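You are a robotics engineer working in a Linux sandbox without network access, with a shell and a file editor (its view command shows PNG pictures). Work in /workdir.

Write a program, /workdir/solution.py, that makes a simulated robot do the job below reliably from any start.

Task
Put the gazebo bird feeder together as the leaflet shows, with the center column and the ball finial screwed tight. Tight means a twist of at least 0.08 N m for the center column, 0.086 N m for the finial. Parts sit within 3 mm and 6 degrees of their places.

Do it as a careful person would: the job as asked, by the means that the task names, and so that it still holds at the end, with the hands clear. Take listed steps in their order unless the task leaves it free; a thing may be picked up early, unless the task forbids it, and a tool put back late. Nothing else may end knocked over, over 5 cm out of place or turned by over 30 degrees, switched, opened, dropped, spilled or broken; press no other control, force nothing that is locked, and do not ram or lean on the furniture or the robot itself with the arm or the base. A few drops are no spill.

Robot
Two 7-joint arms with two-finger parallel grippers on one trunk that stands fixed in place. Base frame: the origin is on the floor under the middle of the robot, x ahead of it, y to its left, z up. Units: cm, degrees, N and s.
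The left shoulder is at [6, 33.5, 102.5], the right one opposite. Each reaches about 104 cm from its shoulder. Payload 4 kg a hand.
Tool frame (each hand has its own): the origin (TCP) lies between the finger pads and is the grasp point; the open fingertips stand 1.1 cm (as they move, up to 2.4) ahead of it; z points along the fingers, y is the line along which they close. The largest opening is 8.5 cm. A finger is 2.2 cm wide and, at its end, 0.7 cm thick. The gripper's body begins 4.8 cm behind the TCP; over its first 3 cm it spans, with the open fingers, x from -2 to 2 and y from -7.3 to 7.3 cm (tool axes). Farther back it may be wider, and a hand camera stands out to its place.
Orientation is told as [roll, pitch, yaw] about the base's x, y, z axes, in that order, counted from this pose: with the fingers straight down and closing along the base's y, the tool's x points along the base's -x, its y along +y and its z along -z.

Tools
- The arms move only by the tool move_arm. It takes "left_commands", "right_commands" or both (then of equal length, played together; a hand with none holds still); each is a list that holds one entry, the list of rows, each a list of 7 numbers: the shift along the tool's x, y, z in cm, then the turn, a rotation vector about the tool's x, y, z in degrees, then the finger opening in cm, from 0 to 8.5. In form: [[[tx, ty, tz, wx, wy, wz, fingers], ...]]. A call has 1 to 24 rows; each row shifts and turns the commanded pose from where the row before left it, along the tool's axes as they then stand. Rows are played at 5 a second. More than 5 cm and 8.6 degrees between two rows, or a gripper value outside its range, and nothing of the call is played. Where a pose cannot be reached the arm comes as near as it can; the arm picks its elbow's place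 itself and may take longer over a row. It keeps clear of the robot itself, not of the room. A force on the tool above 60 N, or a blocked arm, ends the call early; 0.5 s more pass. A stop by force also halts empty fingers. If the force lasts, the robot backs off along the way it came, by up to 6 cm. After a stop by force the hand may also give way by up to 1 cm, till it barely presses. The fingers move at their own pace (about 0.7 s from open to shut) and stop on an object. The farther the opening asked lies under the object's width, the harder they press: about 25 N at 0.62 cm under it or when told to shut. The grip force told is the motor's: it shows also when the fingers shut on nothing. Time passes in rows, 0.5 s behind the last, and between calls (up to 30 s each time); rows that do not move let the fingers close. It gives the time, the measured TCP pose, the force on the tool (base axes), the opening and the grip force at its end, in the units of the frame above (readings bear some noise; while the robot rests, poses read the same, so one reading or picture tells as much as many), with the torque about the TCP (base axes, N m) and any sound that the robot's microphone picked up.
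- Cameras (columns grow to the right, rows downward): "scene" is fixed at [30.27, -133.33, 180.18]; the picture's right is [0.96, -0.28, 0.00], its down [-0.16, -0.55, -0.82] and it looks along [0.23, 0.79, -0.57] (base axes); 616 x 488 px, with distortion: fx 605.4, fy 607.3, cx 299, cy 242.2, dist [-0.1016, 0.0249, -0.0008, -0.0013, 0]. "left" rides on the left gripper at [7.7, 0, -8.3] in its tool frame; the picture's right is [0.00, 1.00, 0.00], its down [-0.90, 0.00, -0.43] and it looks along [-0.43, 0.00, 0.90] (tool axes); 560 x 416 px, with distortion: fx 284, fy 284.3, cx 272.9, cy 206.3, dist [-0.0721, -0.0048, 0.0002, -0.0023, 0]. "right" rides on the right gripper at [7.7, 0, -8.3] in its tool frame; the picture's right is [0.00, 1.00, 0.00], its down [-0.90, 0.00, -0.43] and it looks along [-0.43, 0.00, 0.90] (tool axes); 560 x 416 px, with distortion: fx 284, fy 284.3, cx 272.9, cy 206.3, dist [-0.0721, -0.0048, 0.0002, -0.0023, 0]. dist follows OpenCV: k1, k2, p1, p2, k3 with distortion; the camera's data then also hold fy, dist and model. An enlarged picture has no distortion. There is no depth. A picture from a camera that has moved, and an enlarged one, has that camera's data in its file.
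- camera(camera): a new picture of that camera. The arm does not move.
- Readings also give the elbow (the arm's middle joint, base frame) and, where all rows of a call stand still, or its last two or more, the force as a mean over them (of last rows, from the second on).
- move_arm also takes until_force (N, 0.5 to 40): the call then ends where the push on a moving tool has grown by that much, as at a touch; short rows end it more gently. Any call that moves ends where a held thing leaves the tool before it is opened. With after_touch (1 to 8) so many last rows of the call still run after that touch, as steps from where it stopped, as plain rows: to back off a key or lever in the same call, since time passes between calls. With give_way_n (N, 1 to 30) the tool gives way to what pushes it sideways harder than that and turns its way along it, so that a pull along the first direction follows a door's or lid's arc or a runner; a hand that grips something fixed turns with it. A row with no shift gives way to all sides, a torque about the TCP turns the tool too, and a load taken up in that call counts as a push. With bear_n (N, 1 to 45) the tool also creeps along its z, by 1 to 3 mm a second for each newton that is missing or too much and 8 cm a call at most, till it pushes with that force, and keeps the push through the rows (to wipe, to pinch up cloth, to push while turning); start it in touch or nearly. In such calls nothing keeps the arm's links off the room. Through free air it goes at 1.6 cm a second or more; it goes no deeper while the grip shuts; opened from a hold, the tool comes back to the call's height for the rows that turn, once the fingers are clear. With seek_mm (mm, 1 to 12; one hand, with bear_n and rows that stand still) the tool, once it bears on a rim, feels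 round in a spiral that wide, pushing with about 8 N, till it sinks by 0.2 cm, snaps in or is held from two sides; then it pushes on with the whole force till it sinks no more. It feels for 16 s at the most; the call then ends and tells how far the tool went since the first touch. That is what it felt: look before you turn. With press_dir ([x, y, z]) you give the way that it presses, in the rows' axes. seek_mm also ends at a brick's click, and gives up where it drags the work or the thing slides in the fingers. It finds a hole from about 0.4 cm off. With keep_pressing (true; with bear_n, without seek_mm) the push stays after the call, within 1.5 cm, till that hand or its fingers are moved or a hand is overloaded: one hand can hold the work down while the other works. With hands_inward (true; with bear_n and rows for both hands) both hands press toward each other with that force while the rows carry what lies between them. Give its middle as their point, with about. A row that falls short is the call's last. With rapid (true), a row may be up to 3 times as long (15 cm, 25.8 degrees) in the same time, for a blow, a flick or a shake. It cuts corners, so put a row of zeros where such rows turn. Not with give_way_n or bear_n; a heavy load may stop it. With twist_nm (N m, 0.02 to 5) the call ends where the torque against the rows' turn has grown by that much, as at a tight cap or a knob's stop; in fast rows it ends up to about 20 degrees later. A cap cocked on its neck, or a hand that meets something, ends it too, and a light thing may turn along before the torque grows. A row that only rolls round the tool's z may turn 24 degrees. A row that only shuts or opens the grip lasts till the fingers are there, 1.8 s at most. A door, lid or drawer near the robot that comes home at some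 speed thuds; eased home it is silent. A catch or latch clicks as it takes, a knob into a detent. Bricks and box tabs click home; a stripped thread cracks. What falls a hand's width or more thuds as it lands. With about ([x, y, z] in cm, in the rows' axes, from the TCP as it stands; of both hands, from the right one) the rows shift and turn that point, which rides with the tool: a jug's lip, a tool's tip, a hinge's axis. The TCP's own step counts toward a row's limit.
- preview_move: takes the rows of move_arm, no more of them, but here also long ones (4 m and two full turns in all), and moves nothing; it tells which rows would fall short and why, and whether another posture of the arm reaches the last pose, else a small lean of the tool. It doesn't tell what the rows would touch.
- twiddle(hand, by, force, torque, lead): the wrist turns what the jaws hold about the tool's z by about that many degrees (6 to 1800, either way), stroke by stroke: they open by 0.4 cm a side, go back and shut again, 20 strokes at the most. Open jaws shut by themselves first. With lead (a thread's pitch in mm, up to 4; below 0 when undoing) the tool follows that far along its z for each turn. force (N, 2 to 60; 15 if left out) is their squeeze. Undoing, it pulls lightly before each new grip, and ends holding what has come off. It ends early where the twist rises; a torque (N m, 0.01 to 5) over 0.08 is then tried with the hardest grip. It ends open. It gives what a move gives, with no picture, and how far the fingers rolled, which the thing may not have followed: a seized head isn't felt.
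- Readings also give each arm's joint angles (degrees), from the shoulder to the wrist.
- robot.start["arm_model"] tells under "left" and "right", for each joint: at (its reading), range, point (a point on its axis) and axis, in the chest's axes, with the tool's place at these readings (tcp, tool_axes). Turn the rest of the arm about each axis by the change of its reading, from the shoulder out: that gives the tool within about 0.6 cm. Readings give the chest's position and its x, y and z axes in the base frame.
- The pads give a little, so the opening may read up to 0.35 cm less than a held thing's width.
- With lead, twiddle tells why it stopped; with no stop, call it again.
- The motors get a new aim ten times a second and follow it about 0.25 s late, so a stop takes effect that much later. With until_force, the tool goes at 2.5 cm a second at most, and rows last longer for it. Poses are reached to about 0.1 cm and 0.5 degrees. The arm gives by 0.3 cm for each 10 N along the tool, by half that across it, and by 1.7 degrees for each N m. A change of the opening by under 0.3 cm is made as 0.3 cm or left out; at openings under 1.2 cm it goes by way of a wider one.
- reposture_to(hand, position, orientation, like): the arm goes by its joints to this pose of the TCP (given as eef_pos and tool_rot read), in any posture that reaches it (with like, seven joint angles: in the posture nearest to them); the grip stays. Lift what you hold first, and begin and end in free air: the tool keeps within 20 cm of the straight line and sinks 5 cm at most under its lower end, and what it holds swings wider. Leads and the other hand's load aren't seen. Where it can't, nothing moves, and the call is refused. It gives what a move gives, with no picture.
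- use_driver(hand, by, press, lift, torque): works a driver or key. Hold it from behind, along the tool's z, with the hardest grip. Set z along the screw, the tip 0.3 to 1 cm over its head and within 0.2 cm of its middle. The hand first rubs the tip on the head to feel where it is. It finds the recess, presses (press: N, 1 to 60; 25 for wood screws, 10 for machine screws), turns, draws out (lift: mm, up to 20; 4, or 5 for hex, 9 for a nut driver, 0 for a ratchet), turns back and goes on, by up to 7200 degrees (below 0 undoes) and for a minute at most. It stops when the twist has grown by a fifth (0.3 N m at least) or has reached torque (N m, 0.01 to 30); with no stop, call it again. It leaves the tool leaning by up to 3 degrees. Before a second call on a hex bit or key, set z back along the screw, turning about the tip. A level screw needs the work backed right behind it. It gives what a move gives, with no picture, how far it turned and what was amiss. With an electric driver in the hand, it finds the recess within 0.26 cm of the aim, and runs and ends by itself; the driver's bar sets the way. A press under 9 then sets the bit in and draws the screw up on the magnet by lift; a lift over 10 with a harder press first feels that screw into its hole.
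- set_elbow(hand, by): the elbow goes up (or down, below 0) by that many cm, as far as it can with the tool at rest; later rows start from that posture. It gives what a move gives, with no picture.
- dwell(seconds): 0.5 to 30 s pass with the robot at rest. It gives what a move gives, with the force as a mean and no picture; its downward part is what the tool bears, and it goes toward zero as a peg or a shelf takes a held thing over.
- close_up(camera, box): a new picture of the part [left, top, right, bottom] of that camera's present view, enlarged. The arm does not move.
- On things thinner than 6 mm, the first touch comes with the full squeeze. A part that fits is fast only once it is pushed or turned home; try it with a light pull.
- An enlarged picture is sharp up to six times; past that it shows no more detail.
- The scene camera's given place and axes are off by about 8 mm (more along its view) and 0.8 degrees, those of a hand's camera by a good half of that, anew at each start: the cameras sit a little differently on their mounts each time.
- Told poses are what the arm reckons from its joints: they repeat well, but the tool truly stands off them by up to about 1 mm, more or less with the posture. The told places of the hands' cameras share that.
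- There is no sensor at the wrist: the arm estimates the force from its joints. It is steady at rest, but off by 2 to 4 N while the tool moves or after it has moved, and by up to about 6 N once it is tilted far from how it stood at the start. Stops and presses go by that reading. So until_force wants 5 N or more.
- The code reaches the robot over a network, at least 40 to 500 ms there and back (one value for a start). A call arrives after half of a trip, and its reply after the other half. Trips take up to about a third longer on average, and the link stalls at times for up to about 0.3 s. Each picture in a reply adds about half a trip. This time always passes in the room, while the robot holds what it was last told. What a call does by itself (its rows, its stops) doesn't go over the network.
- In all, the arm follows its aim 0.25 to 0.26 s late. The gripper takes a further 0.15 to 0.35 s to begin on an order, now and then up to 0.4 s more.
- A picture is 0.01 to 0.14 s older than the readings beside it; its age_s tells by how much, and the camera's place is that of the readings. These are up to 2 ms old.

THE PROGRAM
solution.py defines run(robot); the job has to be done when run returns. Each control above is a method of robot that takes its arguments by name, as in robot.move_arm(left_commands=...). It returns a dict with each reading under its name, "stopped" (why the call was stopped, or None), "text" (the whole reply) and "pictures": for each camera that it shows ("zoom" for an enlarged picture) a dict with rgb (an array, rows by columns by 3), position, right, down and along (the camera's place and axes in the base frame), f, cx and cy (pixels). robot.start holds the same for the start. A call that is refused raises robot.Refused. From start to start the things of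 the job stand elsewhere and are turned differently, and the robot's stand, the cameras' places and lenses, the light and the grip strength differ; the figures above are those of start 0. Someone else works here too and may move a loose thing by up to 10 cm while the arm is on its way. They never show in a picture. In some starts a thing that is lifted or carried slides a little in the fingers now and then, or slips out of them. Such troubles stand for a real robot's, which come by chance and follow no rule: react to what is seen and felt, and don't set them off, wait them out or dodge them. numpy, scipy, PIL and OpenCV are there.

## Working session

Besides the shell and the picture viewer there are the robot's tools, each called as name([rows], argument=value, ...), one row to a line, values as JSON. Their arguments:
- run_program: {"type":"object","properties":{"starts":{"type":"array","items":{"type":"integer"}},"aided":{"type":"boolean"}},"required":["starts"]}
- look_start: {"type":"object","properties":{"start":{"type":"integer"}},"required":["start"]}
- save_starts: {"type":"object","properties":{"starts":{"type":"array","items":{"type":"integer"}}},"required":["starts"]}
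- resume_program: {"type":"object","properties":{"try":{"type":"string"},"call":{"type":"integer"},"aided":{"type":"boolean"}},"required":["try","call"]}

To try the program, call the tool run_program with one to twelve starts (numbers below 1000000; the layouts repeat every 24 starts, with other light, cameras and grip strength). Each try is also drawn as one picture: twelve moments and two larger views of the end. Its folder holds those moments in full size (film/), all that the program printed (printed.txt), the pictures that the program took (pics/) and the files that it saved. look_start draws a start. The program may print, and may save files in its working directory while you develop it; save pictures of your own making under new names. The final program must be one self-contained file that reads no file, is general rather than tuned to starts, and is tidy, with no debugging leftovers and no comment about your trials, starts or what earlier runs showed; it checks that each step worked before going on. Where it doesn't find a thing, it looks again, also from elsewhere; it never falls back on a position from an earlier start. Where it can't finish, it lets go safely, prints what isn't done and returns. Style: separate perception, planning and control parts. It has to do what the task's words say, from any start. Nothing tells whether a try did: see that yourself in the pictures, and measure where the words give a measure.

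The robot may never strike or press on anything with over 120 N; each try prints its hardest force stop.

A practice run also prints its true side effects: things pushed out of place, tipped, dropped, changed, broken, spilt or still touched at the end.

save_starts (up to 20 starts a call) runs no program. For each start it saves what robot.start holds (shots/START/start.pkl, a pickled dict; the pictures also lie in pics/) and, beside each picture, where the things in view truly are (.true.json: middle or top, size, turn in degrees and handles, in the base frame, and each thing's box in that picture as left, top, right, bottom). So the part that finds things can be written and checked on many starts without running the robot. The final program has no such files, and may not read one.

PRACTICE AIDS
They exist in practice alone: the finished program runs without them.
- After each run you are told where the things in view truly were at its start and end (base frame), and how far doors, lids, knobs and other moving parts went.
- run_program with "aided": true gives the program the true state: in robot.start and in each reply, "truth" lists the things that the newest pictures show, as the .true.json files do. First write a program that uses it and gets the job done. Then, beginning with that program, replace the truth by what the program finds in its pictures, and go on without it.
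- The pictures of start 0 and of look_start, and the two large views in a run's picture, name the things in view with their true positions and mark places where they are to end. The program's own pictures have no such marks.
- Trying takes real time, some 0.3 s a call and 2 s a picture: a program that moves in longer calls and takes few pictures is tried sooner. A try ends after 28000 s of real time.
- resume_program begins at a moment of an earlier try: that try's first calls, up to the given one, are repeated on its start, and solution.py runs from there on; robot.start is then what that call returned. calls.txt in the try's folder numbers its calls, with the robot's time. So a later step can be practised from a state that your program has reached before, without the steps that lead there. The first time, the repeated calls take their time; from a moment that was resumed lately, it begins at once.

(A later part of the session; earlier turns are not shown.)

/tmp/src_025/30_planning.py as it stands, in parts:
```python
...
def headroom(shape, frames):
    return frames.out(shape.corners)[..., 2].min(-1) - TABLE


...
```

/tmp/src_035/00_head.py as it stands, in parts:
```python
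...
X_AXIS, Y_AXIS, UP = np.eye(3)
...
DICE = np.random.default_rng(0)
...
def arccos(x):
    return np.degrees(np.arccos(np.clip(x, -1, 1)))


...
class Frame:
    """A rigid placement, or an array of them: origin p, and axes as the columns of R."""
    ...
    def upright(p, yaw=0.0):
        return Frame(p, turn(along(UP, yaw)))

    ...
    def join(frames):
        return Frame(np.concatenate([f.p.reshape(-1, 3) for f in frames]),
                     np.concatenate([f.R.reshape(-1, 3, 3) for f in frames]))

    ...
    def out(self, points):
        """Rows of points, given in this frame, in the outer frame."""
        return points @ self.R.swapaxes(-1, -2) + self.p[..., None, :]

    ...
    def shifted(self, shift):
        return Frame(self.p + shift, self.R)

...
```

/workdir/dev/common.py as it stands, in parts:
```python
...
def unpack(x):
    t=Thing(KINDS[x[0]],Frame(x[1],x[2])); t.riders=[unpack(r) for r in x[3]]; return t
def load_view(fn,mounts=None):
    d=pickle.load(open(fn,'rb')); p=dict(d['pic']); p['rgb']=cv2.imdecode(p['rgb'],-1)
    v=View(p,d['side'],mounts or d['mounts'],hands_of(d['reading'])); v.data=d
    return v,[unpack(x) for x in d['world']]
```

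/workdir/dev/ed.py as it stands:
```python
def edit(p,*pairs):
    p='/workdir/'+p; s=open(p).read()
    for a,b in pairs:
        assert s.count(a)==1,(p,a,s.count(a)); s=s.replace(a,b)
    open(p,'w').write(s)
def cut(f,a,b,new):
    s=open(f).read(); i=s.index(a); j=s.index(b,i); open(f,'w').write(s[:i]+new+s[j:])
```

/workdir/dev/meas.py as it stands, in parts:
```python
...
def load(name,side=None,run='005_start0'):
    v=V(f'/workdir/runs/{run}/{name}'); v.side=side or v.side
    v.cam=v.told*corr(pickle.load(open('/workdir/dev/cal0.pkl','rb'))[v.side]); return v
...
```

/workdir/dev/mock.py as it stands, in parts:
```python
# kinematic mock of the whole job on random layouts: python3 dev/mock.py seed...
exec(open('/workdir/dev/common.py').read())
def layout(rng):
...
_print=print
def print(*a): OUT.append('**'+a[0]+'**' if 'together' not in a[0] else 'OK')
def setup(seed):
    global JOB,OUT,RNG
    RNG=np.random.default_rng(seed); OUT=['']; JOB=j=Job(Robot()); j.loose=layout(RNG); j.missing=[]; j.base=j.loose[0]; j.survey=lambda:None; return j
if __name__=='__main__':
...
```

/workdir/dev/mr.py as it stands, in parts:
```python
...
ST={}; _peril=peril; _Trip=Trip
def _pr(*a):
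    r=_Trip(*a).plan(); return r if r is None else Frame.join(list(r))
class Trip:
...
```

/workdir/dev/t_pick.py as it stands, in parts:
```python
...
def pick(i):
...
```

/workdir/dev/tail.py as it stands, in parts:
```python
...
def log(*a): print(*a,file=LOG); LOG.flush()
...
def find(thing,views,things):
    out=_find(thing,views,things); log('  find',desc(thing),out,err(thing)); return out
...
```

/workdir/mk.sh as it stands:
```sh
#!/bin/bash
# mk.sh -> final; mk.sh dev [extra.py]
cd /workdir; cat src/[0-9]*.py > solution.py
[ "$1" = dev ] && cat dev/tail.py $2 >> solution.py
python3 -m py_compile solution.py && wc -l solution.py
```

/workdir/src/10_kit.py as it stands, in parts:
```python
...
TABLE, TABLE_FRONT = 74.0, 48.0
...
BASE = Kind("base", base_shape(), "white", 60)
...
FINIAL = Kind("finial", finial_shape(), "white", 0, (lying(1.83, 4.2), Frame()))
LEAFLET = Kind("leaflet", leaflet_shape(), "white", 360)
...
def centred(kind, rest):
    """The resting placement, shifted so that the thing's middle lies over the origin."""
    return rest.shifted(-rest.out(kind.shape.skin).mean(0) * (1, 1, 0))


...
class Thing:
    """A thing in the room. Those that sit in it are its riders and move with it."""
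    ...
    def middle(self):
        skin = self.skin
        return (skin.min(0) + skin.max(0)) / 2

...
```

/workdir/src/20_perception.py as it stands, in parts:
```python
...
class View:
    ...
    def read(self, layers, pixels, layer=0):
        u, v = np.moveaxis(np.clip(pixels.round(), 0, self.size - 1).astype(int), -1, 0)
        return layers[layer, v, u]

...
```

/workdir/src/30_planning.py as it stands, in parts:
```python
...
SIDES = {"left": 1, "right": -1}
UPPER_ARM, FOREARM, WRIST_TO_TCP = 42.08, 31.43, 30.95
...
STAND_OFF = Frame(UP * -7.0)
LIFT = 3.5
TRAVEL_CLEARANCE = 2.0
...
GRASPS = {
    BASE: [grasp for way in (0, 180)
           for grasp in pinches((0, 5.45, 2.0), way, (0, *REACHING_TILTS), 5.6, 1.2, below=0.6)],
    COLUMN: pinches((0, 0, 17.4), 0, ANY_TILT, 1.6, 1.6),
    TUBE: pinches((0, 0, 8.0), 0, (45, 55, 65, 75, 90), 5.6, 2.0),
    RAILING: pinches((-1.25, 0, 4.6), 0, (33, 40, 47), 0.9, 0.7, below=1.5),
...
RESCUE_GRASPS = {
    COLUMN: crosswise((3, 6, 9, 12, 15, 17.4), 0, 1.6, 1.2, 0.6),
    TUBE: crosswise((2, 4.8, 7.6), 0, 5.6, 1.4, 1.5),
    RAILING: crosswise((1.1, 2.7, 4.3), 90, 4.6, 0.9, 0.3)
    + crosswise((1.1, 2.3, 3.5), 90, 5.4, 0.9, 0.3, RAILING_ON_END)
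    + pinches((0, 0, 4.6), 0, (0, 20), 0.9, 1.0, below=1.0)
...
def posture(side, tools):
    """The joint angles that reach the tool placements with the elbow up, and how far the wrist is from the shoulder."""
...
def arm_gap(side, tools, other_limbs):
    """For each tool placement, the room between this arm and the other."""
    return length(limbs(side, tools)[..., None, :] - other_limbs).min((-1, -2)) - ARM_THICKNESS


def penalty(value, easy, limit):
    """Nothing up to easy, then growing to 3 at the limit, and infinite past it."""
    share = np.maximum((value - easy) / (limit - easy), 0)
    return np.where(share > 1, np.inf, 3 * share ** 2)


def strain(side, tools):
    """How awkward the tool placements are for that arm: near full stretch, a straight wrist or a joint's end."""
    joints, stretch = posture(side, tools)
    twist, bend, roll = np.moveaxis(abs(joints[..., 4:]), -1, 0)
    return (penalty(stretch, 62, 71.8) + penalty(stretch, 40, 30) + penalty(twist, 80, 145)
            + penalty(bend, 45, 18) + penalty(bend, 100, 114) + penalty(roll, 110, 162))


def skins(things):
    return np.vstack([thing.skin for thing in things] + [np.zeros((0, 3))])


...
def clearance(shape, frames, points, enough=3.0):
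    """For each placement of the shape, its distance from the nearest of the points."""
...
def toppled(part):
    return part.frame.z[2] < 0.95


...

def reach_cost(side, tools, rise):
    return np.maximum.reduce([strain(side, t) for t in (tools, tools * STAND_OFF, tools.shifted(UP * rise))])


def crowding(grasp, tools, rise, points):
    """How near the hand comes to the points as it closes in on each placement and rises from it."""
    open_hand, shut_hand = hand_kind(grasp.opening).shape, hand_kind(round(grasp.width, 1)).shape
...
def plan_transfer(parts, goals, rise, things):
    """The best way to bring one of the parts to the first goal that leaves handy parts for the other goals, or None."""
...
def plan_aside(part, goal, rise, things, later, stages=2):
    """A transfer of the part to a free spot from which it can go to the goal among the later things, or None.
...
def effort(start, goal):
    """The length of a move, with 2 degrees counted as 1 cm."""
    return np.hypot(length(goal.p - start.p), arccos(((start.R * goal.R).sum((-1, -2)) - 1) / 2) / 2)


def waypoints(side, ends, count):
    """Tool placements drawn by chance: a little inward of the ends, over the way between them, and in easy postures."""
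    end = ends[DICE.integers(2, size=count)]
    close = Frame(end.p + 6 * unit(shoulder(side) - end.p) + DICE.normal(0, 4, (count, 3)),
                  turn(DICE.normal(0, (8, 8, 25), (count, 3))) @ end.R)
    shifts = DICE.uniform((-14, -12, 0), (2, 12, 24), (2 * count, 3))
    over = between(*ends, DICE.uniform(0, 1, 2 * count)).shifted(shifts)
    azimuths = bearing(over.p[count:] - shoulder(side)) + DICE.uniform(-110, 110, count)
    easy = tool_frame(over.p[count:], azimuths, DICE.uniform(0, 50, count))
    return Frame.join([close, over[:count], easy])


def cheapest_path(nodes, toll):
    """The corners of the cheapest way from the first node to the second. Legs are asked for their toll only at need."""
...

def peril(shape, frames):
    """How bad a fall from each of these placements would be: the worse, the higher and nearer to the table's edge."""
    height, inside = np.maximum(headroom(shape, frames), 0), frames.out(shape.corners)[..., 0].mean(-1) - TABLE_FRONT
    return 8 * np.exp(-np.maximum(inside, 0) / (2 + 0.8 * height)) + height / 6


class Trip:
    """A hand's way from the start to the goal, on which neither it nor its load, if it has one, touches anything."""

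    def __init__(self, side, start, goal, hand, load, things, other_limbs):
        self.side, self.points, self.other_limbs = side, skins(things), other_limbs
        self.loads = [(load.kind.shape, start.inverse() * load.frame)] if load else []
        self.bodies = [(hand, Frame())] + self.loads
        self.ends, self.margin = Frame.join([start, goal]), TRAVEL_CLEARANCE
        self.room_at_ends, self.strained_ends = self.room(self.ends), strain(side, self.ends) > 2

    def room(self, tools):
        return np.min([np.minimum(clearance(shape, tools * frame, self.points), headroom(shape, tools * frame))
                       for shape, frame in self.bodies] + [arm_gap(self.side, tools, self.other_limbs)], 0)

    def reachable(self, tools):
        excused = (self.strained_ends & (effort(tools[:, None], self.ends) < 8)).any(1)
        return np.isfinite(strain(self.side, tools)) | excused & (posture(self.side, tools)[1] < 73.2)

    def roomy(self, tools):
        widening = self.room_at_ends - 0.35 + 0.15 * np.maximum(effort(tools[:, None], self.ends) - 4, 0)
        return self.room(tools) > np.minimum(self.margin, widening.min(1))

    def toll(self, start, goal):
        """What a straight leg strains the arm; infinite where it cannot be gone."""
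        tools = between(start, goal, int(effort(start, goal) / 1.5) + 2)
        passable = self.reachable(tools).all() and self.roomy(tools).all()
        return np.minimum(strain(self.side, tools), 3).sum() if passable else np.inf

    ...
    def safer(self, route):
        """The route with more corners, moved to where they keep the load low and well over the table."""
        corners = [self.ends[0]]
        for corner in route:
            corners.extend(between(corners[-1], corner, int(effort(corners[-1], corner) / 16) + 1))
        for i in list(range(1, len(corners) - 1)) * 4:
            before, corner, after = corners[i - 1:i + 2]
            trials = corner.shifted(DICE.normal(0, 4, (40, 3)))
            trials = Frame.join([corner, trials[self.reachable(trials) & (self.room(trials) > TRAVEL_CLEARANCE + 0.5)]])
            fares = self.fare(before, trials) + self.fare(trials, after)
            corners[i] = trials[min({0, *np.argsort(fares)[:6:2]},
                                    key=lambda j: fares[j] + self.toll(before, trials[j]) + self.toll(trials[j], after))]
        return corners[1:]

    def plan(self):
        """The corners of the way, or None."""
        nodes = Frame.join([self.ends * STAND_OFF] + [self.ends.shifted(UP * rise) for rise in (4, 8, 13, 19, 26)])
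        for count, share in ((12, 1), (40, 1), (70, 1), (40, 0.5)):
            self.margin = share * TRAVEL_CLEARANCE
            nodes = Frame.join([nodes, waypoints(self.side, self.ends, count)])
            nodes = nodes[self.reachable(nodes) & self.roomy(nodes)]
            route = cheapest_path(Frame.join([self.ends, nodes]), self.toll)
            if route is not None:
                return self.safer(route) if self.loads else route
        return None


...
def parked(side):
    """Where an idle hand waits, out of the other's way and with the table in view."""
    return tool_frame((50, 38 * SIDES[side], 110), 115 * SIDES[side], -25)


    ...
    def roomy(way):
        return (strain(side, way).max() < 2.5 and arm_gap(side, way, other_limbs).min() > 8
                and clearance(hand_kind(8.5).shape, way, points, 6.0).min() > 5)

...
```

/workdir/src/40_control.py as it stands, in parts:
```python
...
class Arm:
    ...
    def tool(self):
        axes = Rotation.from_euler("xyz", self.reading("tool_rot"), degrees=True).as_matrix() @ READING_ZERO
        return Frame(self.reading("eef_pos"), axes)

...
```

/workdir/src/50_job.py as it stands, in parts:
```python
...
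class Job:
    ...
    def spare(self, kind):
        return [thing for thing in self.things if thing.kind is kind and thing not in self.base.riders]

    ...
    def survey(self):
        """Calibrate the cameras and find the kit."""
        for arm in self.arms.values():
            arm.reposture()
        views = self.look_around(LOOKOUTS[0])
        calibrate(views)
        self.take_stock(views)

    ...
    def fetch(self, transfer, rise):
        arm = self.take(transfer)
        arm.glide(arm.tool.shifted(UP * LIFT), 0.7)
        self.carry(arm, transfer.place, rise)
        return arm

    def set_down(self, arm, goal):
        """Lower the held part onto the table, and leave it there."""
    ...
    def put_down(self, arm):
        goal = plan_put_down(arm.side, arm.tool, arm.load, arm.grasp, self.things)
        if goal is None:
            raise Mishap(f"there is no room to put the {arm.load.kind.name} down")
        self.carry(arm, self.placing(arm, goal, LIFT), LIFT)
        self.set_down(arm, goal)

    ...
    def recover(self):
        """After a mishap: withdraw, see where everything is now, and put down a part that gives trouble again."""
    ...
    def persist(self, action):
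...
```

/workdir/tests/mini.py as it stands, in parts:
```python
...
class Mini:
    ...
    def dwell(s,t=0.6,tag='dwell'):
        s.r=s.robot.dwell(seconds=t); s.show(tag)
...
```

```bash
cd /workdir && python3 - <<'EOF'
exec(open('dev/ed.py').read())
edit('src/30_planning.py',('''            corners[i] = trials[min({0, *np.argsort(fares)[:6:2]},
                                    key=lambda j: fares[j] + self.toll(before, trials[j]) + self.toll(trials[j], after))]
''','''            prices = {j: fares[j] + self.toll(before, trials[j]) + self.toll(trials[j], after)
                      for j in np.unique([0, *np.argsort(fares)[:6:2]])}
            corners[i] = trials[min(prices, key=prices.get)]
'''),
('''def reach_cost(side, tools, rise):
    return np.maximum.reduce([strain(side, t) for t in (tools, tools * STAND_OFF, tools.shifted(UP * rise))])
''','''def reach_cost(side, tools, rise):
    """How awkward it is to come to each tool placement and rise from it, with the other hand parked."""
    wrist_across = -SIDES[side] * (tools.p - WRIST_TO_TCP * tools.z)[..., 1]
    return (np.maximum.reduce([strain(side, t) for t in (tools, tools * STAND_OFF, tools.shifted(UP * rise))])
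            + penalty(wrist_across, 14, 28))
'''))
EOF
cat > dev/worlds.py <<'EOF'
exec(open('/workdir/dev/common.py').read())
W=pickle.load(open('/workdir/dev/worlds.pkl','rb')) if os.path.exists('/workdir/dev/worlds.pkl') else {}
for d in sorted(glob.glob('/workdir/runs/0[2-9]*'))[::-1]:
    k=int(d.split('start')[1])%24; ss=sorted(glob.glob(d+'/s0*.pkl')); fs=sorted(glob.glob(d+'/v*.pkl'))
    if k in W or not ss or len(fs)<7: continue
    s=pickle.load(open(ss[0],'rb'))
    if len(s.get('steps',[]))<17 or len(s['world'])<7: continue
    w=s['world']
    if len(w)==7:
        t=Thing(LEAFLET,Frame()); sh=find(t,[load_view(f,s['mounts'])[0] for f in fs[:6]],[]); w=w+[('leaflet',t.frame.p,t.frame.R,[])]
    W[k]=w
pickle.dump(W,open('/workdir/dev/worlds.pkl','wb')); print(sorted(W))
EOF
python3 dev/worlds.py
python3 - <<'EOF'
exec(open('/workdir/dev/ed.py').read())
edit('dev/mock.py',('j.loose=layout(RNG); j.missing=[]; j.base=j.loose[0];','''j.loose=layout(RNG) if seed<1000 else sorted([unpack(x) for x in pickle.load(open('/workdir/dev/worlds.pkl','rb'))[seed%100]],key=lambda t:t.kind is LEAFLET); j.missing=[]; j.base=next(t for t in j.loose if t.kind is BASE);'''))
EOF
cat > dev/t_aside.py <<'EOF'
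import sys; A=sys.argv[1:]; sys.argv=sys.argv[:1]
exec(open('/workdir/dev/mr.py').read())
for seed in map(int,A):
    j=setup(1000+seed); ST.clear(); f=j.spare(FINIAL)[0]; p=f.middle[:2].round(); t0=time.time(); j.persist(j.make_room)
    _print(seed,p,'->',f.middle[:2].round(),'up' if not toppled(f) else 'lying','base',j.base.frame.p[:2].round(),' '.join(OUT),[np.round(v[0],1) for v in ST.values()],'%.0fs'%(time.time()-t0),flush=True)
EOF
python3 dev/t_aside.py 0 1 2 3 4 5 6 > /tmp/o0.txt 2>&1 & python3 dev/t_aside.py 7 8 9 10 11 13 18 > /tmp/o1.txt 2>&1; wait; cat /tmp/o0.txt /tmp/o1.txt | cut -c1-230
```

```text
[0, 1, 2, 3, 4, 5, 6, 7, 8, 9, 10, 11, 13, 18]
0 [54. -1.] -> [ 56. -38.] up base [71. -1.]   [aside] fin-r5 bas-r0 [array([102. ,   1.4, 143.8,   4.6,  62.3,   7. ,   7.6])] 25s
1 [55. -5.] -> [56. 38.] up base [68. -2.]   [aside] fin-l5 bas-r0 [array([ 85. ,   6.5, 548.9,   7. ,  50.8,   6. ,   8.7])] 27s
2 [56.  6.] -> [58. 14.] up base [65. -1.]   [aside] fin-r7 bas-l0 [array([52. ,  1.4, 71.4,  2.6, 55.9,  4. ,  2. ])] 16s
3 [53. -4.] -> [ 70. -18.] up base [62.  0.]   [aside] fin-r4 bas-l0 [array([74. ,  1.3, 93.8,  3.6, 62.2,  6. ,  4. ])] 22s
4 [58. -2.] -> [ 64. -39.] lying base [67.  2.]   [aside] fin-r6 bas-r0 [array([59. ,  1.4, 80.9,  5.2, 66.5,  5. ,  2.1])] 19s
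5 [56.  1.] -> [ 56. -43.] lying base [62.  3.]   [aside] fin-r5 bas-l0 [array([ 50. ,   4.4, 219.4,   8.2,  56.3,   5. ,   1.8])] 21s
6 [70. 26.] -> [70. 26.] lying base [69. 11.]   bas-l0 [] 8s
7 [54. -3.] -> [54. -3.] lying base [67.  5.]   bas-l0 [] 7s
8 [66. 29.] -> [66. 29.] lying base [63.  4.]   bas-l0 [] 8s
9 [ 62. -10.] -> [ 60. -49.] lying base [74. -7.]   [aside] fin-r6 bas-r0 [array([ 61. ,   2.6, 157.8,   7.4,  61.3,   5. ,   1.7])] 18s
10 [75. 25.] -> [75. 25.] lying base [62.  7.]   bas-l0 [] 8s
11 [57.  4.] -> [ 56. -43.] lying base [62.  2.]   [aside] fin-r6 bas-l0 [array([68. ,  0.9, 60.2,  3.4, 64. ,  5. ,  2. ])] 19s
13 [54.  5.] -> [ 72. -28.] lying base [62.  2.]   [aside] fin-r7 bas-l0 [array([ 77. ,   1.4, 109.6,   3.8,  62.3,   7. ,   2.9])] 20s
18 [57. 14.] -> [ 58. -31.] lying base [64. 13.]   [aside] fin-r6 bas-l0 [array([ 72. ,   3.3, 237.9,   8. ,  58.6,   6. ,   2.6])] 20s
```

```bash
cd /workdir && python3 - <<'EOF'
exec(open('dev/ed.py').read())
edit('src/30_planning.py',('''        return np.min([np.minimum(clearance(shape, tools * frame, self.points), headroom(shape, tools * frame))
                       for shape, frame in self.bodies] + [arm_gap(self.side, tools, self.other_limbs)], 0)
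''','''        gaps = [np.minimum(clearance(shape, tools * frame, self.points), headroom(shape, tools * frame))
                for shape, frame in self.bodies]
        gaps += [inland(shape, tools * frame) - 3 for shape, frame in self.loads if self.strict]
        return np.min(gaps + [arm_gap(self.side, tools, self.other_limbs)], 0)
'''),
('''def peril(shape, frames):''','''def inland(shape, frames):
    return frames.out(shape.corners)[..., 0].mean(-1) - TABLE_FRONT


def peril(shape, frames):'''),
('''    height, inside = np.maximum(headroom(shape, frames), 0), frames.out(shape.corners)[..., 0].mean(-1) - TABLE_FRONT
    return 8 * np.exp(-np.maximum(inside, 0) / (2 + 0.8 * height)) + height / 6
''','''    height, inside = np.maximum([headroom(shape, frames), inland(shape, frames)], 0)
    return 8 * np.exp(-inside / (2 + 0.8 * height)) + height / 6
'''),
('''    """A hand's way from the start to the goal, on which neither it nor its load, if it has one, touches anything."""
''','''    """A hand's way from the start to the goal, on which neither it nor its load, if it has one, touches anything.

    A strict way, which is tried first, has the full clearance and keeps the load over the table.
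    """
'''),
('self.ends, self.margin = Frame.join([start, goal]), TRAVEL_CLEARANCE','self.ends, self.strict = Frame.join([start, goal]), True'),
('np.minimum(self.margin, widening.min(1))','np.minimum(TRAVEL_CLEARANCE * (1 if self.strict else 0.5), widening.min(1))'),
('''        for count, share in ((12, 1), (40, 1), (70, 1), (40, 0.5)):
            self.margin = share * TRAVEL_CLEARANCE
            nodes = Frame.join([nodes, waypoints(self.side, self.ends, count)])
''','''        for count, self.strict in ((12, True), (40, True), (70, True), (40, False), (70, False)):
            nodes = Frame.join([nodes, waypoints(self.side, self.ends, count, 10 if self.loads and self.strict else 0)])
'''),
('''def waypoints(side, ends, count):''','''def waypoints(side, ends, count, ahead):'''),
('''    shifts = DICE.uniform((-14, -12, 0), (2, 12, 24), (2 * count, 3))''','''    shifts = DICE.uniform((-14, -12, 0), (2, 12, 24), (2 * count, 3)) + X_AXIS * ahead'''))
EOF
sed -n '/^class Trip/,/def toll/p' src/30_planning.py
```

```text
class Trip:
    """A hand's way from the start to the goal, on which neither it nor its load, if it has one, touches anything.

    A strict way, which is tried first, has the full clearance and keeps the load over the table.
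    """

    def __init__(self, side, start, goal, hand, load, things, other_limbs):
        self.side, self.points, self.other_limbs = side, skins(things), other_limbs
        self.loads = [(load.kind.shape, start.inverse() * load.frame)] if load else []
        self.bodies = [(hand, Frame())] + self.loads
        self.ends, self.strict = Frame.join([start, goal]), True
        self.room_at_ends, self.strained_ends = self.room(self.ends), strain(side, self.ends) > 2

    def room(self, tools):
        gaps = [np.minimum(clearance(shape, tools * frame, self.points), headroom(shape, tools * frame))
                for shape, frame in self.bodies]
        gaps += [inland(shape, tools * frame) - 3 for shape, frame in self.loads if self.strict]
        return np.min(gaps + [arm_gap(self.side, tools, self.other_limbs)], 0)

    def reachable(self, tools):
        excused = (self.strained_ends & (effort(tools[:, None], self.ends) < 8)).any(1)
        return np.isfinite(strain(self.side, tools)) | excused & (posture(self.side, tools)[1] < 73.2)

    def roomy(self, tools):
        widening = self.room_at_ends - 0.35 + 0.15 * np.maximum(effort(tools[:, None], self.ends) - 4, 0)
        return self.room(tools) > np.minimum(TRAVEL_CLEARANCE * (1 if self.strict else 0.5), widening.min(1))

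    def toll(self, start, goal):
```

```bash
cd /workdir && python3 - <<'EOF'
exec(open('dev/ed.py').read())
edit('src/30_planning.py',('''        gaps += [inland(shape, tools * frame) - 3 for shape, frame in self.loads if self.strict]
''',''),
('''    def reachable(self, tools):
        excused = (self.strained_ends & (effort(tools[:, None], self.ends) < 8)).any(1)
        return np.isfinite(strain(self.side, tools)) | excused & (posture(self.side, tools)[1] < 73.2)
''','''    def in_bounds(self, tools):
        excused = (self.strained_ends & (effort(tools[:, None], self.ends) < 8)).any(1)
        allowed = np.isfinite(strain(self.side, tools)) | excused & (posture(self.side, tools)[1] < 73.2)
        for shape, frame in self.loads if self.strict else ():
            allowed &= inland(shape, tools * frame) > min(6, *inland(shape, self.ends * frame)) - 1.5
        return allowed
'''),
('''        for count, self.strict in ((12, True), (40, True), (70, True), (40, False), (70, False)):
            nodes = Frame.join([nodes, waypoints(self.side, self.ends, count, 10 if self.loads and self.strict else 0)])
            nodes = nodes[self.reachable(nodes) & self.roomy(nodes)]
            route = cheapest_path(Frame.join([self.ends, nodes]), self.toll)
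''','''        for count, strict in ((12, True), (40, True), (70, True), (40, False), (70, False)):
            self.strict = strict
            nodes = Frame.join([nodes, waypoints(self.side, self.ends, count, 10 if self.loads and strict else 0)])
            route = cheapest_path(Frame.join([self.ends, nodes[self.in_bounds(nodes) & self.roomy(nodes)]]), self.toll)
'''),
('passable = self.reachable(tools)','passable = self.in_bounds(tools)'),('trials[self.reachable(trials)','trials[self.in_bounds(trials)'))
edit('dev/mr.py',('''    r=_Trip(*a).plan(); return''','''    t=_Trip(*a); r=t.plan(); t.strict or OUT.append('(LOOSE)'); return'''))
EOF
timeout 570 python3 dev/mr.py 1001 1013 1005 1018 1000 > /tmp/o0.txt 2>&1 & timeout 570 python3 dev/mr.py 3 1002 1003 1007 1009 > /tmp/o1.txt 2>&1; wait; cat /tmp/o0.txt /tmp/o1.txt | cut -c1-330
```

```text
1001 [] [ 76. -10.] [69. -3.]   [aside] fin-l5 bas-r0 col-l0 sw90 tub-r1 rai-l6 rin-r1 roo-l1 fin-l1 sw90 OK 73s
1013 [('eave ring', array([ 96., -26.]))] [70.  4.] [62.  1.]   [aside] fin-r7 bas-l0 col-l0 sw90 tub-r1 rai-r4 rai-l5 rin-r4 roo-l1 fin-r2 sw90 OK 80s
1005 [('roof', array([84., 36.]))] [72.  5.] [61.  5.]   [aside] fin-r5 bas-l0 col-l0 sw90 tub-r1 rai-l5 rai-l4 rai-l5 rai-r4 rin-r2 roo-l1 fin-r1 sw90 OK 83s
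1018 [] [74. 15.] [64. 13.]   [aside] fin-r6 bas-l0 col-l0 sw90 tub-r1 rai-l5 rai-l4 rai-r4 rai-l6 rin-r1 roo-l1 fin-r1 sw90 OK 75s
1000 [] [75. -1.] [72. -2.]   [aside] fin-r5 bas-r0 col-l0 sw90 tub-l1 rai-l4 rai-r4 rai-l4 rai-l4 rai-r4 pos-r5 rin-r2 roo-l2 fin-r1 sw90 OK 74s
  finial aside [ 81.8   2.1 162.    6.   62.5   6.4   3.7]
 center column [39.2  1.3 50.   4.9 65.5  4.2  1.7]
     seed tube [ 38.4   4.  150.3  14.1  69.9   3.4   1. ]
       railing [ 79.9   2.7 208.3   7.7  64.    6.5   2.9]
          post [ 39.1   3.2 128.8   8.6  62.6   3.8   1.5]
     eave ring [ 53.8   3.7 199.6  14.3  74.    4.4   1.5]
          roof [ 55.    4.2 228.2  15.8  73.    4.4   1.6]
        finial [ 75.    3.  224.4  10.7  68.1   5.2   1.7]
3 [('finial', array([ 89., -14.]))] [ 73. -12.] [63. -9.]   [aside] fin-r6 bas-r0 col-l0 sw90 tub-r1 rai-r5 rai-r4 [ROOM] bas-r0 rai-r4 rin-r1 roo-l2 fin-r0 sw90 OK 105s
1002 [] [71.  5.] [65. -3.]   [aside] fin-r7 bas-l0 col-l0 sw90 tub-r1 rai-r4 rai-r4 rai-l4 rai-l4 rin-r1 roo-l1 fin-l1 sw90 OK 68s
1003 [('seed tube', array([ 84., -18.]))] [68.  0.] [61.  1.]   [aside] fin-r4 bas-l0 col-l0 sw90 tub-r1 rai-r4 rai-l4 rai-l5 rin-r1 roo-l1 fin-r1 sw90 OK 84s
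1007 [('roof', array([89., 40.]))] [73.  7.] [67.  6.]   bas-l0 col-l0 sw90 tub-r1 rai-r4 rai-r6 rai-l4 rai-l4 rin-r1 roo-l2 fin-l1 sw90 OK 62s
1009 [] [80. -5.] [ 72. -11.]   [aside] fin-r6 bas-r0 col-r0 sw90 tub-r1 [ROOM] bas-r0 rai-l5 rai-l4 pos-l5 rin-r1 roo-l2 fin-r2 sw90 OK 75s
  finial aside [ 68.    1.6 103.7   4.8  63.6   5.2   2.3]
 center column [37.6  1.2 46.4  5.1 67.2  3.6  1.2]
     seed tube [ 38.6   4.2 158.4  15.3  71.8   3.6   1.1]
       railing [ 71.9   2.6 170.4   8.1  65.3   5.9   2.8]
          post [ 42.3   3.  135.7   8.7  63.9   4.    1.6]
     eave ring [ 53.2   4.2 218.8  15.2  72.2   4.    1.4]
          roof [ 56.4   4.2 234.9  15.9  74.1   4.8   1.7]
        finial [ 55.2   4.9 267.4  15.   64.7   4.6   1.5]
```

```bash
cd /workdir && cat > dev/x_far.py <<'EOF'
def RESUME(job):
    rng=np.random.default_rng(int(abs(job.arms['left'].tool.p).sum()*1000))
    job.survey(); f=job.spare(FINIAL)[0]; allg=GRASPS[FINIAL]+RESCUE_GRASPS[FINIAL]; res=[]
    def do(t):
        i=next(i for i,g in enumerate(allg) if g is t.grasp)//2
        log('TEST grasp',i,'roll %.0f'%(90-arccos(t.pick.R[2,1])),'goal',t.goal.p); res.append(f'g{i}@{f.middle[0]:.0f}')
        try: job.set_down(job.fetch(t,LIFT),t.goal)
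        except Mishap as m:
            res.append(str(m)); job.recover()
            for a in job.arms.values():
                if a.load: job.put_down(a)
    for n in range(4):
        for _ in range(80):
            goal=Frame.upright((rng.uniform(82,90),rng.uniform(-25,25),74),rng.uniform(0,360))*centred(FINIAL,FINIAL.rests[0])
            if clearance(FINIAL.shape,goal[None],skins(t for t in job.things if t is not f))[0]<2.5: continue
            t=plan_transfer([f],[goal],LIFT,job.things)
            if t: break
        if not t: res.append('nofar'); continue
        do(t)
        later=[t for t in job.things if t is not f]
        t=plan_aside(f,Frame((63,0,94.7)),3.4,job.things,later)
        if t: do(t)
        else: res.append('noback')
    print(*res)
EOF
./mk.sh dev dev/x_far.py
```

```text
2208 solution.py
```

run_program(starts=[36,37,40,43], aided=true)

```text
start 36: the program ran to its end; ended at 213 s after 76 calls; force stops 0; side effects: none; picture: runs/043_start36/film.png
truly, at the start (base frame, cm): feeder base middle [68.0, 4.2, 75.3], turned -96.0 degrees; gazebo post middle [52.1, 31.6, 80.0], turned -89.0 degrees; gazebo post middle [52.2, 27.2, 80.0], turned -89.0 degrees; gazebo post middle [52.3, 22.8, 80.0], turned -89.0 degrees; shingle roof middle [78.3, 39.2, 78.7], turned 102.0 degrees; gazebo post middle [56.3, 31.7, 80.0], turned -89.0 degrees; gazebo post middle [56.4, 27.3, 80.0], turned -89.0 degrees; gazebo post middle [56.5, 22.9, 80.0], turned -89.0 degrees; eave ring middle [78.4, -36.4, 74.7], turned -101.0 degrees; seed tube middle [85.0, -1.7, 78.8], turned 100.0 degrees; gazebo railing middle [54.6, -14.8, 77.3], turned -67.0 degrees; gazebo railing middle [57.0, -20.5, 77.3], turned -67.0 degrees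; gazebo railing middle [59.5, -26.2, 77.3], turned -67.0 degrees; gazebo railing middle [58.6, -13.0, 77.3], turned -67.0 degrees; gazebo railing middle [61.1, -18.7, 77.3], turned -67.0 degrees; gazebo railing middle [63.5, -24.4, 77.3], turned -67.0 degrees
truly, at the end (base frame, cm): feeder base middle [68.0, 4.2, 75.3], turned -96.0 degrees; gazebo post middle [52.1, 31.6, 80.0], turned -89.0 degrees; gazebo post middle [52.2, 27.2, 80.0], turned -89.0 degrees; gazebo post middle [52.3, 22.8, 80.0], turned -89.0 degrees; shingle roof middle [78.3, 39.2, 78.7], turned 102.0 degrees; gazebo post middle [56.3, 31.7, 80.0], turned -89.0 degrees; gazebo post middle [56.4, 27.3, 80.0], turned -89.0 degrees; gazebo post middle [56.5, 22.9, 80.0], turned -89.0 degrees; eave ring middle [78.4, -36.4, 74.7], turned -101.0 degrees; seed tube middle [85.0, -1.7, 78.8], turned 100.0 degrees; gazebo railing middle [54.6, -14.8, 77.3], turned -67.0 degrees; gazebo railing middle [57.0, -20.5, 77.3], turned -67.0 degrees; gazebo railing middle [59.5, -26.2, 77.3], turned -67.0 degrees; gazebo railing middle [58.6, -13.0, 77.3], turned -67.0 degrees; gazebo railing middle [61.1, -18.7, 77.3], turned -67.0 degrees; gazebo railing middle [63.5, -24.4, 77.3], turned -67.0 degrees
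g8@84 g8@87 nofar nofar nofar

start 37: the program ran to its end; ended at 241 s after 85 calls; force stops 0; side effects: none; picture: runs/043_start37/film.png
truly, at the start (base frame, cm): feeder base middle [70.3, 3.8, 75.3], turned -173.0 degrees; gazebo post middle [56.0, 30.8, 80.0], turned -86.0 degrees; gazebo post middle [56.2, 26.4, 80.0], turned -86.0 degrees; gazebo post middle [56.5, 22.0, 80.0], turned -86.0 degrees; shingle roof middle [78.1, 28.3, 78.7], turned -84.0 degrees; gazebo post middle [60.2, 31.0, 80.0], turned -86.0 degrees; gazebo post middle [60.4, 26.6, 80.0], turned -86.0 degrees; gazebo post middle [60.7, 22.2, 80.0], turned -86.0 degrees; eave ring middle [96.3, -26.6, 74.7], turned 60.0 degrees; seed tube middle [78.9, -15.5, 78.8], turned 141.0 degrees; gazebo railing middle [52.7, -15.7, 77.3], turned -81.0 degrees; gazebo railing middle [53.6, -21.9, 77.3], turned -81.0 degrees; gazebo railing middle [54.6, -28.0, 77.3], turned -81.0 degrees; gazebo railing middle [57.0, -15.1, 77.3], turned -81.0 degrees; gazebo railing middle [58.0, -21.2, 77.3], turned -81.0 degrees; gazebo railing middle [58.9, -27.3, 77.3], turned -81.0 degrees
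truly, at the end (base frame, cm): feeder base middle [70.3, 3.8, 75.3], turned -173.0 degrees; gazebo post middle [56.0, 30.8, 80.0], turned -86.0 degrees; gazebo post middle [56.2, 26.4, 80.0], turned -86.0 degrees; gazebo post middle [56.5, 22.0, 80.0], turned -86.0 degrees; shingle roof middle [78.1, 28.3, 78.7], turned -84.0 degrees; gazebo post middle [60.2, 31.0, 80.0], turned -86.0 degrees; gazebo post middle [60.4, 26.6, 80.0], turned -86.0 degrees; gazebo post middle [60.7, 22.2, 80.0], turned -86.0 degrees; eave ring middle [96.3, -26.6, 74.7], turned 60.0 degrees; seed tube middle [78.9, -15.5, 78.8], turned 141.0 degrees; gazebo railing middle [52.7, -15.7, 77.3], turned -81.0 degrees; gazebo railing middle [53.6, -21.9, 77.3], turned -81.0 degrees; gazebo railing middle [54.6, -28.0, 77.3], turned -81.0 degrees; gazebo railing middle [57.0, -15.1, 77.3], turned -81.0 degrees; gazebo railing middle [58.0, -21.2, 77.3], turned -81.0 degrees; gazebo railing middle [58.9, -27.3, 77.3], turned -81.0 degrees
g19@54 g7@84 nofar nofar nofar

start 40: the program ran to its end; ended at 556 s after 219 calls; force stops 0; side effects: none; picture: runs/043_start40/film.png
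truly, at the start (base frame, cm): feeder base middle [77.1, 9.9, 75.3], turned -11.0 degrees; gazebo post middle [54.7, 33.1, 80.0], turned -90.0 degrees; gazebo post middle [54.7, 28.7, 80.0], turned -90.0 degrees; gazebo post middle [54.6, 24.3, 80.0], turned -90.0 degrees; shingle roof middle [73.4, 37.9, 78.7], turned 97.0 degrees; gazebo post middle [58.9, 33.1, 80.0], turned -90.0 degrees; gazebo post middle [58.9, 28.7, 80.0], turned -90.0 degrees; gazebo post middle [58.8, 24.3, 80.0], turned -90.0 degrees; eave ring middle [75.1, -31.7, 74.7], turned -97.0 degrees; seed tube middle [70.3, -8.6, 78.8], turned 168.0 degrees; gazebo railing middle [52.3, -8.8, 77.3], turned -88.0 degrees; gazebo railing middle [52.5, -15.0, 77.3], turned -88.0 degrees; gazebo railing middle [52.7, -21.2, 77.3], turned -88.0 degrees; gazebo railing middle [56.7, -8.7, 77.3], turned -88.0 degrees; gazebo railing middle [56.9, -14.9, 77.3], turned -88.0 degrees; gazebo railing middle [57.1, -21.1, 77.3], turned -88.0 degrees
truly, at the end (base frame, cm): feeder base middle [77.1, 9.9, 75.3], turned -11.0 degrees; gazebo post middle [54.7, 33.1, 80.0], turned -90.0 degrees; gazebo post middle [54.7, 28.7, 80.0], turned -90.0 degrees; gazebo post middle [54.6, 24.3, 80.0], turned -90.0 degrees; shingle roof middle [73.4, 37.9, 78.7], turned 97.0 degrees; gazebo post middle [58.9, 33.1, 80.0], turned -90.0 degrees; gazebo post middle [58.9, 28.7, 80.0], turned -90.0 degrees; gazebo post middle [58.8, 24.3, 80.0], turned -90.0 degrees; eave ring middle [75.1, -31.7, 74.7], turned -97.0 degrees; seed tube middle [70.3, -8.6, 78.8], turned 168.0 degrees; gazebo railing middle [52.3, -8.8, 77.3], turned -88.0 degrees; gazebo railing middle [52.5, -15.0, 77.3], turned -88.0 degrees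; gazebo railing middle [52.7, -21.2, 77.3], turned -88.0 degrees; gazebo railing middle [56.7, -8.7, 77.3], turned -88.0 degrees; gazebo railing middle [56.9, -14.9, 77.3], turned -88.0 degrees; gazebo railing middle [57.1, -21.1, 77.3], turned -88.0 degrees
g13@57 g13@87 g19@56 g19@85 g19@56 g19@88 the finial slipped out of the fingers nofar

start 43: the program ran to its end; ended at 542 s after 216 calls; force stops 0; side effects: none; picture: runs/043_start43/film.png
truly, at the start (base frame, cm): feeder base middle [77.2, -2.7, 75.3], turned -166.0 degrees; gazebo post middle [54.9, 22.3, 80.0], turned -95.0 degrees; gazebo post middle [54.5, 17.9, 80.0], turned -95.0 degrees; gazebo post middle [54.1, 13.5, 80.0], turned -95.0 degrees; shingle roof middle [78.0, 36.1, 78.7], turned 24.0 degrees; gazebo post middle [59.0, 21.9, 80.0], turned -95.0 degrees; gazebo post middle [58.7, 17.5, 80.0], turned -95.0 degrees; gazebo post middle [58.3, 13.2, 80.0], turned -95.0 degrees; eave ring middle [75.4, -35.7, 74.7], turned 60.0 degrees; seed tube middle [74.6, -19.3, 78.8], turned 79.0 degrees; gazebo railing middle [53.7, -22.5, 77.3], turned -87.0 degrees; gazebo railing middle [54.1, -28.7, 77.3], turned -87.0 degrees; gazebo railing middle [54.4, -34.9, 77.3], turned -87.0 degrees; gazebo railing middle [58.1, -22.3, 77.3], turned -87.0 degrees; gazebo railing middle [58.5, -28.5, 77.3], turned -87.0 degrees; gazebo railing middle [58.8, -34.7, 77.3], turned -87.0 degrees
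truly, at the end (base frame, cm): feeder base middle [77.2, -2.7, 75.3], turned -166.0 degrees; gazebo post middle [54.9, 22.3, 80.0], turned -95.0 degrees; gazebo post middle [54.5, 17.9, 80.0], turned -95.0 degrees; gazebo post middle [54.1, 13.5, 80.0], turned -95.0 degrees; shingle roof middle [78.0, 36.1, 78.7], turned 24.0 degrees; gazebo post middle [59.0, 21.9, 80.0], turned -95.0 degrees; gazebo post middle [58.7, 17.5, 80.0], turned -95.0 degrees; gazebo post middle [58.3, 13.2, 80.0], turned -95.0 degrees; eave ring middle [75.4, -35.7, 74.7], turned 60.0 degrees; seed tube middle [74.6, -19.3, 78.8], turned 79.0 degrees; gazebo railing middle [53.7, -22.5, 77.3], turned -87.0 degrees; gazebo railing middle [54.1, -28.7, 77.3], turned -87.0 degrees; gazebo railing middle [54.4, -34.9, 77.3], turned -87.0 degrees; gazebo railing middle [58.1, -22.3, 77.3], turned -87.0 degrees; gazebo railing middle [58.5, -28.5, 77.3], turned -87.0 degrees; gazebo railing middle [58.8, -34.7, 77.3], turned -87.0 degrees
g19@60 g19@90 g19@58 g19@88 g19@58 g19@87 g19@58 g19@89
```

```bash
cd /workdir; grep -B14 -m1 "MISHAP" runs/043_start40/log.txt | cut -c1-150; grep "  fallen" runs/043_start40/log.txt | cut -c1-120; grep -h "TEST\|track finial" runs/043_start{43,40}/log.txt | cut -c1-150 | sed 's/lean.*moved/moved/'; grep -h " 1r " runs/043_start{43,40}/log.txt | grep -o "g [0-9.]* [1-9][0-9]" | xargs
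```

```text
142    r 8r [81.73 -2.13 81.5 ] -1/45.1/-4.7 F [-2. -1. -1.] Tz 0.04 g 5.91 0 q [ 38  64  16  63  37  23 -65] t 362.2  
TEST grasp 19 roll 4 goal [ 62.   -47.72  75.83]
# take right finial [87.78 -5.06 75.83] yaw 179.6 lean [ 0.4 57.1] pick -0/45.0/-4.2 place [ 62.   -45.28  76.98] 0/-0.0/-4.2 cost 8.7 | call 142 real
143    l 7r [ 64.25  30.68 104.5 ] 112/-29.7/0.0 F [ 0.  1. -0.] Tz -0.09 g 8.51 0 q [-16  33  -6  68 -27  74 -94] t 383.2  
144    l 7r [ 49.96  38.07 110.05] 116/-25.2/-0.1 F [ 0.  2. -0.] Tz -0.13 g 8.51 0 q [-26  15  -2  84 -25  81 -88] t 385.3  
145    look r 1627.0
  track finial [88.11 -5.13 75.83] yaw -179.1 lean [-0.9 57.1] moved [ 0.33 -0.07 -0.  ] [0.  0.  1.3] sup ['0.82/57'] 
146    r 10r [85.39 -2.67 78.41] 1/45.0/-4.2 F [-1. -2. -2.] Tz 0.26 g 5.91 0 q [ 34  69  12  54  36  23 -60] t 388.4  
147    r 4r [86.67 -2.75 76.92] 1/45.0/-4.3 F [-2. -1. -2.] Tz 0.16 g 5.91 0 q [ 32  72  11  50  36  24 -58] t 390.1  
148    r 2r [87.16 -2.71 76.69] 1/45.0/-4.3 F [-0. -1. -1.] Tz 0.09 g 5.91 0 q [ 32  73  11  48  36  24 -57] t 391.1  
149    r 1r [87.17 -2.68 76.68] 1/45.0/-4.3 F [-1. -1. -1.] Tz 0.1 g 4.67 26 q [ 32  73  11  48  36  24 -57] t 392.4  
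150    r 7r [87.15 -2.64 80.21] 1/45.0/-4.3 F [-1. -0. -4.] Tz -0.02 g 4.67 26 q [ 30  70   7  49  38  28 -56] t 394.5  
151    r 7r [84.57 -7.71 81.31] 1/36.2/-3.9 F [-0. -2. -1.] Tz 0.01 g 4.67 26 q [ 23  65  -2  53  34  34 -44] t 398.0  
152    r 11r [ 83.3  -15.11  81.58] 1/28.2/-4.0 F [ 1. -1.  0.] Tz 0.1 g 3.73 0 q [ 14  63  -9  53  29  42 -32] t 400.4 stopped in row 7 (right hand):
!!! MISHAP the finial slipped out of the fingers | call 152
  fallen finial [74.1  -4.25 75.79] yaw 61.1 lean [ 50.  -27.6] tilt 94 sup 0.70  | call 179
  fallen finial [74.12 -4.26 75.76] yaw 61.8 lean [ 50.3 -27. ] tilt 94 sup 0.84  | call 219
TEST grasp 19 roll 4 goal [ 91.15 -25.53  75.83]
  track finial [60.65  7.44 75.86] yaw -11.1 moved [ 0.08  0.01 -0.01] [ 0. -0. -1.] sup ['0.81/58'] 
  track finial [ 91.19 -25.48  79.22] yaw -131.1 moved [-0.01  0.03 -0.04] [-0.  -0.  -0.1] sup ['0.83/46', '0.64/42'] 
TEST grasp 19 roll 4 goal [59.22 -1.21 75.83]
  track finial [ 90.69 -26.15  75.83] yaw -137.6 moved [-0.46 -0.62  0.  ] [-0.   0.  -2.8] sup ['0.82/49'] 
  track finial [59.23 -1.15 79.3 ] yaw -138.9 moved [ 0.01  0.02 -0.06] [0.1 0.1 0. ] sup ['0.75/48', '0.64/36'] 
TEST grasp 19 roll -4 goal [87.59 13.17 75.83]
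  track finial [59.2  -1.31 75.83] yaw -136.0 moved [-0.02 -0.09  0.  ] [ 0.  0. -1.] sup ['0.81/58'] 
  track finial [87.59 13.19 79.39] yaw 3.3 moved [-0.07  0.    0.02] [ 0.   0.  -0.1] sup ['0.83/46', '1.00/16'] 
TEST grasp 19 roll -4 goal [56.78 41.21 75.83]
  track finial [87.55 13.2  75.83] yaw 7.8 moved [-0.05  0.04  0.  ] [-0.  -0.   0.3] sup ['0.81/58'] 
  track finial [56.87 41.23 79.35] yaw 50.0 moved [ 0.01  0.03 -0.01] [ 0.  -0.   0.1] sup ['0.88/49', '0.46/50'] 
TEST grasp 19 roll 4 goal [86.81 15.63 75.83]
  track finial [56.77 41.21 75.83] yaw 45.4 moved [-0.01  0.   -0.  ] [-0.  -0.   0.4] sup ['0.87/55'] 
  track finial [86.82 15.65 79.26] yaw 171.6 moved [-0.01  0.05  0.  ] [0.  0.  0.3] sup ['0.80/44', '0.92/37'] 
TEST grasp 19 roll 4 goal [58.   38.28 75.83]
  track finial [86.42 15.72 75.83] yaw 155.3 moved [-0.4   0.08 -0.  ] [ 0.  -0.  -0.7] sup ['0.84/45'] 
  track finial [57.98 38.22 79.37] yaw 177.6 moved [-0.02  0.02  0.03] [ 0.   0.  -0.1] sup ['0.81/48', '0.91/33'] 
TEST grasp 19 roll 4 goal [88.36 11.97 75.83]
  track finial [58.51 38.27 75.85] yaw -178.7 moved [ 0.51 -0.01  0.02] [ 0.  -0.   1.3] sup ['0.84/57'] 
  track finial [88.33 11.9  79.28] yaw 149.2 moved [-0.02  0.06 -0.02] [ 0.1 -0.   0.1] sup ['0.83/46', '0.84/38'] 
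TEST grasp 19 roll 4 goal [58.   38.28 75.83]
  track finial [88.62 11.77 75.83] yaw 142.8 moved [ 0.26 -0.2   0.  ] [ 0.  -0.   0.9] sup ['0.86/56'] 
  track finial [58.03 38.28 79.22] yaw 173.3 moved [ 0.06  0.01 -0.08] [ 0.1 -0.   0.1] sup ['0.85/47', '0.81/31'] 
TEST grasp 13 roll -0 goal [85.19 -2.06 75.83]
  track finial [54.75 10.06 75.78] yaw 116.2 moved [ 0.02  0.02 -0.  ] [-0.   0.   0.1] sup ['0.92/65'] 
  track finial [85.21 -2.07 79.33] yaw 77.2 moved [ 0.05 -0.02  0.02] [ 0.1  0.4 -0.2] sup ['0.78/32', '0.78/32'] 
TEST grasp 13 roll 0 goal [56.    4.28 75.83]
  track finial [84.93 -2.92 75.8 ] yaw 78.5 moved [-0.26 -0.87 -0.03] [-0.  -0.   1.3] sup ['0.91/64'] 
  track finial [55.99  4.16 79.19] yaw 180.0 moved [ 0.04 -0.09 -0.04] [ 0.2 -0.  -0.1] sup ['0.88/32', '0.67/33'] 
TEST grasp 19 roll 4 goal [ 85.03 -18.34  75.83]
  track finial [55.93  4.26 75.83] yaw 179.2 moved [-0.07 -0.02 -0.  ] [ 0.  -0.  -0.8] sup ['0.82/57'] 
  track finial [ 85.07 -18.39  79.25] yaw -177.7 moved [ 0.01 -0.02  0.  ] [ 0.1 -0.  -0. ] sup ['0.85/48', '0.55/22'] 
TEST grasp 19 roll 4 goal [ 56.   -37.72  75.83]
  track finial [ 85.46 -18.39  75.83] yaw -177.3 moved [ 0.43 -0.05 -0.  ] [0.  0.  1.4] sup ['0.86/51'] 
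  track finial [ 56.08 -37.76  79.31] yaw 175.6 moved [ 0.05 -0.02 -0.02] [ 0. -0.  0.] sup ['0.83/48', '0.56/25'] 
TEST grasp 19 roll 4 goal [87.78 -5.06 75.83]
  track finial [ 55.91 -37.75  75.83] yaw 179.8 moved [-0.09 -0.04  0.  ] [ 0.  -0.  -0.2] sup ['0.84/57'] 
  track finial [87.95 -5.1  79.23] yaw -173.2 moved [ 0.04 -0.   -0.06] [0.  0.  0.1] sup ['0.81/47', '0.87/23'] 
TEST grasp 19 roll 4 goal [ 62.   -47.72  75.83]
  track finial [88.11 -5.13 75.83] yaw -179.1 moved [ 0.33 -0.07 -0.  ] [0.  0.  1.3] sup ['0.82/57'] 
g 4.72 24 g 4.68 23 g 4.63 24 g 4.68 24 g 4.72 24 g 4.68 24 g 4.63 24 g 4.68 24 g 3.08 28 g 3.08 29 g 4.71 26 g 4.71 26 g 4.67 26 g 4.67 26
```

```bash
cd /workdir && cat > solution.py <<'EOF'
import numpy as np, cv2
from PIL import Image
def run(robot):
    ims=[]
    for i in range(12):
        p=robot.camera(camera='left')['pictures']['left']
        X,Y=np.mgrid[105:55:-0.2,15:-40:-0.2]; L=(np.stack([X,Y,0*X+75.7],-1)-p['position'])@np.array([p['right'],p['down'],p['along']]).T
        u=L[...,:2]/L[...,2:]; u=u*(1-.072*(u**2).sum(-1,keepdims=True))*p['f']+[p['cx'],p['cy']]
        ims.append(cv2.remap(p['rgb'],u.astype(np.float32),None,cv2.INTER_CUBIC))
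        if i>6: print(robot.dwell(seconds=0.5)['time'])
    Image.fromarray(np.vstack([np.hstack(ims[i:i+4]) for i in (0,4,8)])).save('seq.png')
EOF
```

```text
(no output)
```

resume_program(try="043_start40", call=152)

```text
start 40: the program ran to its end; ended at 409 s after 17 calls; force stops 0; side effects: none; picture: runs/044_start40/film.png
truly, at the start (base frame, cm): feeder base middle [77.1, 9.9, 75.3], turned -11.0 degrees; gazebo post middle [54.7, 33.1, 80.0], turned -90.0 degrees; gazebo post middle [54.7, 28.7, 80.0], turned -90.0 degrees; gazebo post middle [54.6, 24.3, 80.0], turned -90.0 degrees; shingle roof middle [73.4, 37.9, 78.7], turned 97.0 degrees; gazebo post middle [58.9, 33.1, 80.0], turned -90.0 degrees; gazebo post middle [58.9, 28.7, 80.0], turned -90.0 degrees; gazebo post middle [58.8, 24.3, 80.0], turned -90.0 degrees; eave ring middle [75.1, -31.7, 74.7], turned -97.0 degrees; seed tube middle [70.3, -8.6, 78.8], turned 168.0 degrees; gazebo railing middle [52.3, -8.8, 77.3], turned -88.0 degrees; gazebo railing middle [52.5, -15.0, 77.3], turned -88.0 degrees; gazebo railing middle [52.7, -21.2, 77.3], turned -88.0 degrees; gazebo railing middle [56.7, -8.7, 77.3], turned -88.0 degrees; gazebo railing middle [56.9, -14.9, 77.3], turned -88.0 degrees; gazebo railing middle [57.1, -21.1, 77.3], turned -88.0 degrees
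truly, at the end (base frame, cm): feeder base middle [77.1, 9.9, 75.3], turned -11.0 degrees; gazebo post middle [54.7, 33.1, 80.0], turned -90.0 degrees; gazebo post middle [54.7, 28.7, 80.0], turned -90.0 degrees; gazebo post middle [54.6, 24.3, 80.0], turned -90.0 degrees; shingle roof middle [73.4, 37.9, 78.7], turned 97.0 degrees; gazebo post middle [58.9, 33.1, 80.0], turned -90.0 degrees; gazebo post middle [58.9, 28.7, 80.0], turned -90.0 degrees; gazebo post middle [58.8, 24.3, 80.0], turned -90.0 degrees; eave ring middle [75.1, -31.7, 74.7], turned -97.0 degrees; seed tube middle [70.3, -8.6, 78.8], turned 168.0 degrees; gazebo railing middle [52.3, -8.8, 77.3], turned -88.0 degrees; gazebo railing middle [52.5, -15.0, 77.3], turned -88.0 degrees; gazebo railing middle [52.7, -21.2, 77.3], turned -88.0 degrees; gazebo railing middle [56.7, -8.7, 77.3], turned -88.0 degrees; gazebo railing middle [56.9, -14.9, 77.3], turned -88.0 degrees; gazebo railing middle [57.1, -21.1, 77.3], turned -88.0 degrees
403.7
405.1
406.6
408.0
409.4
```

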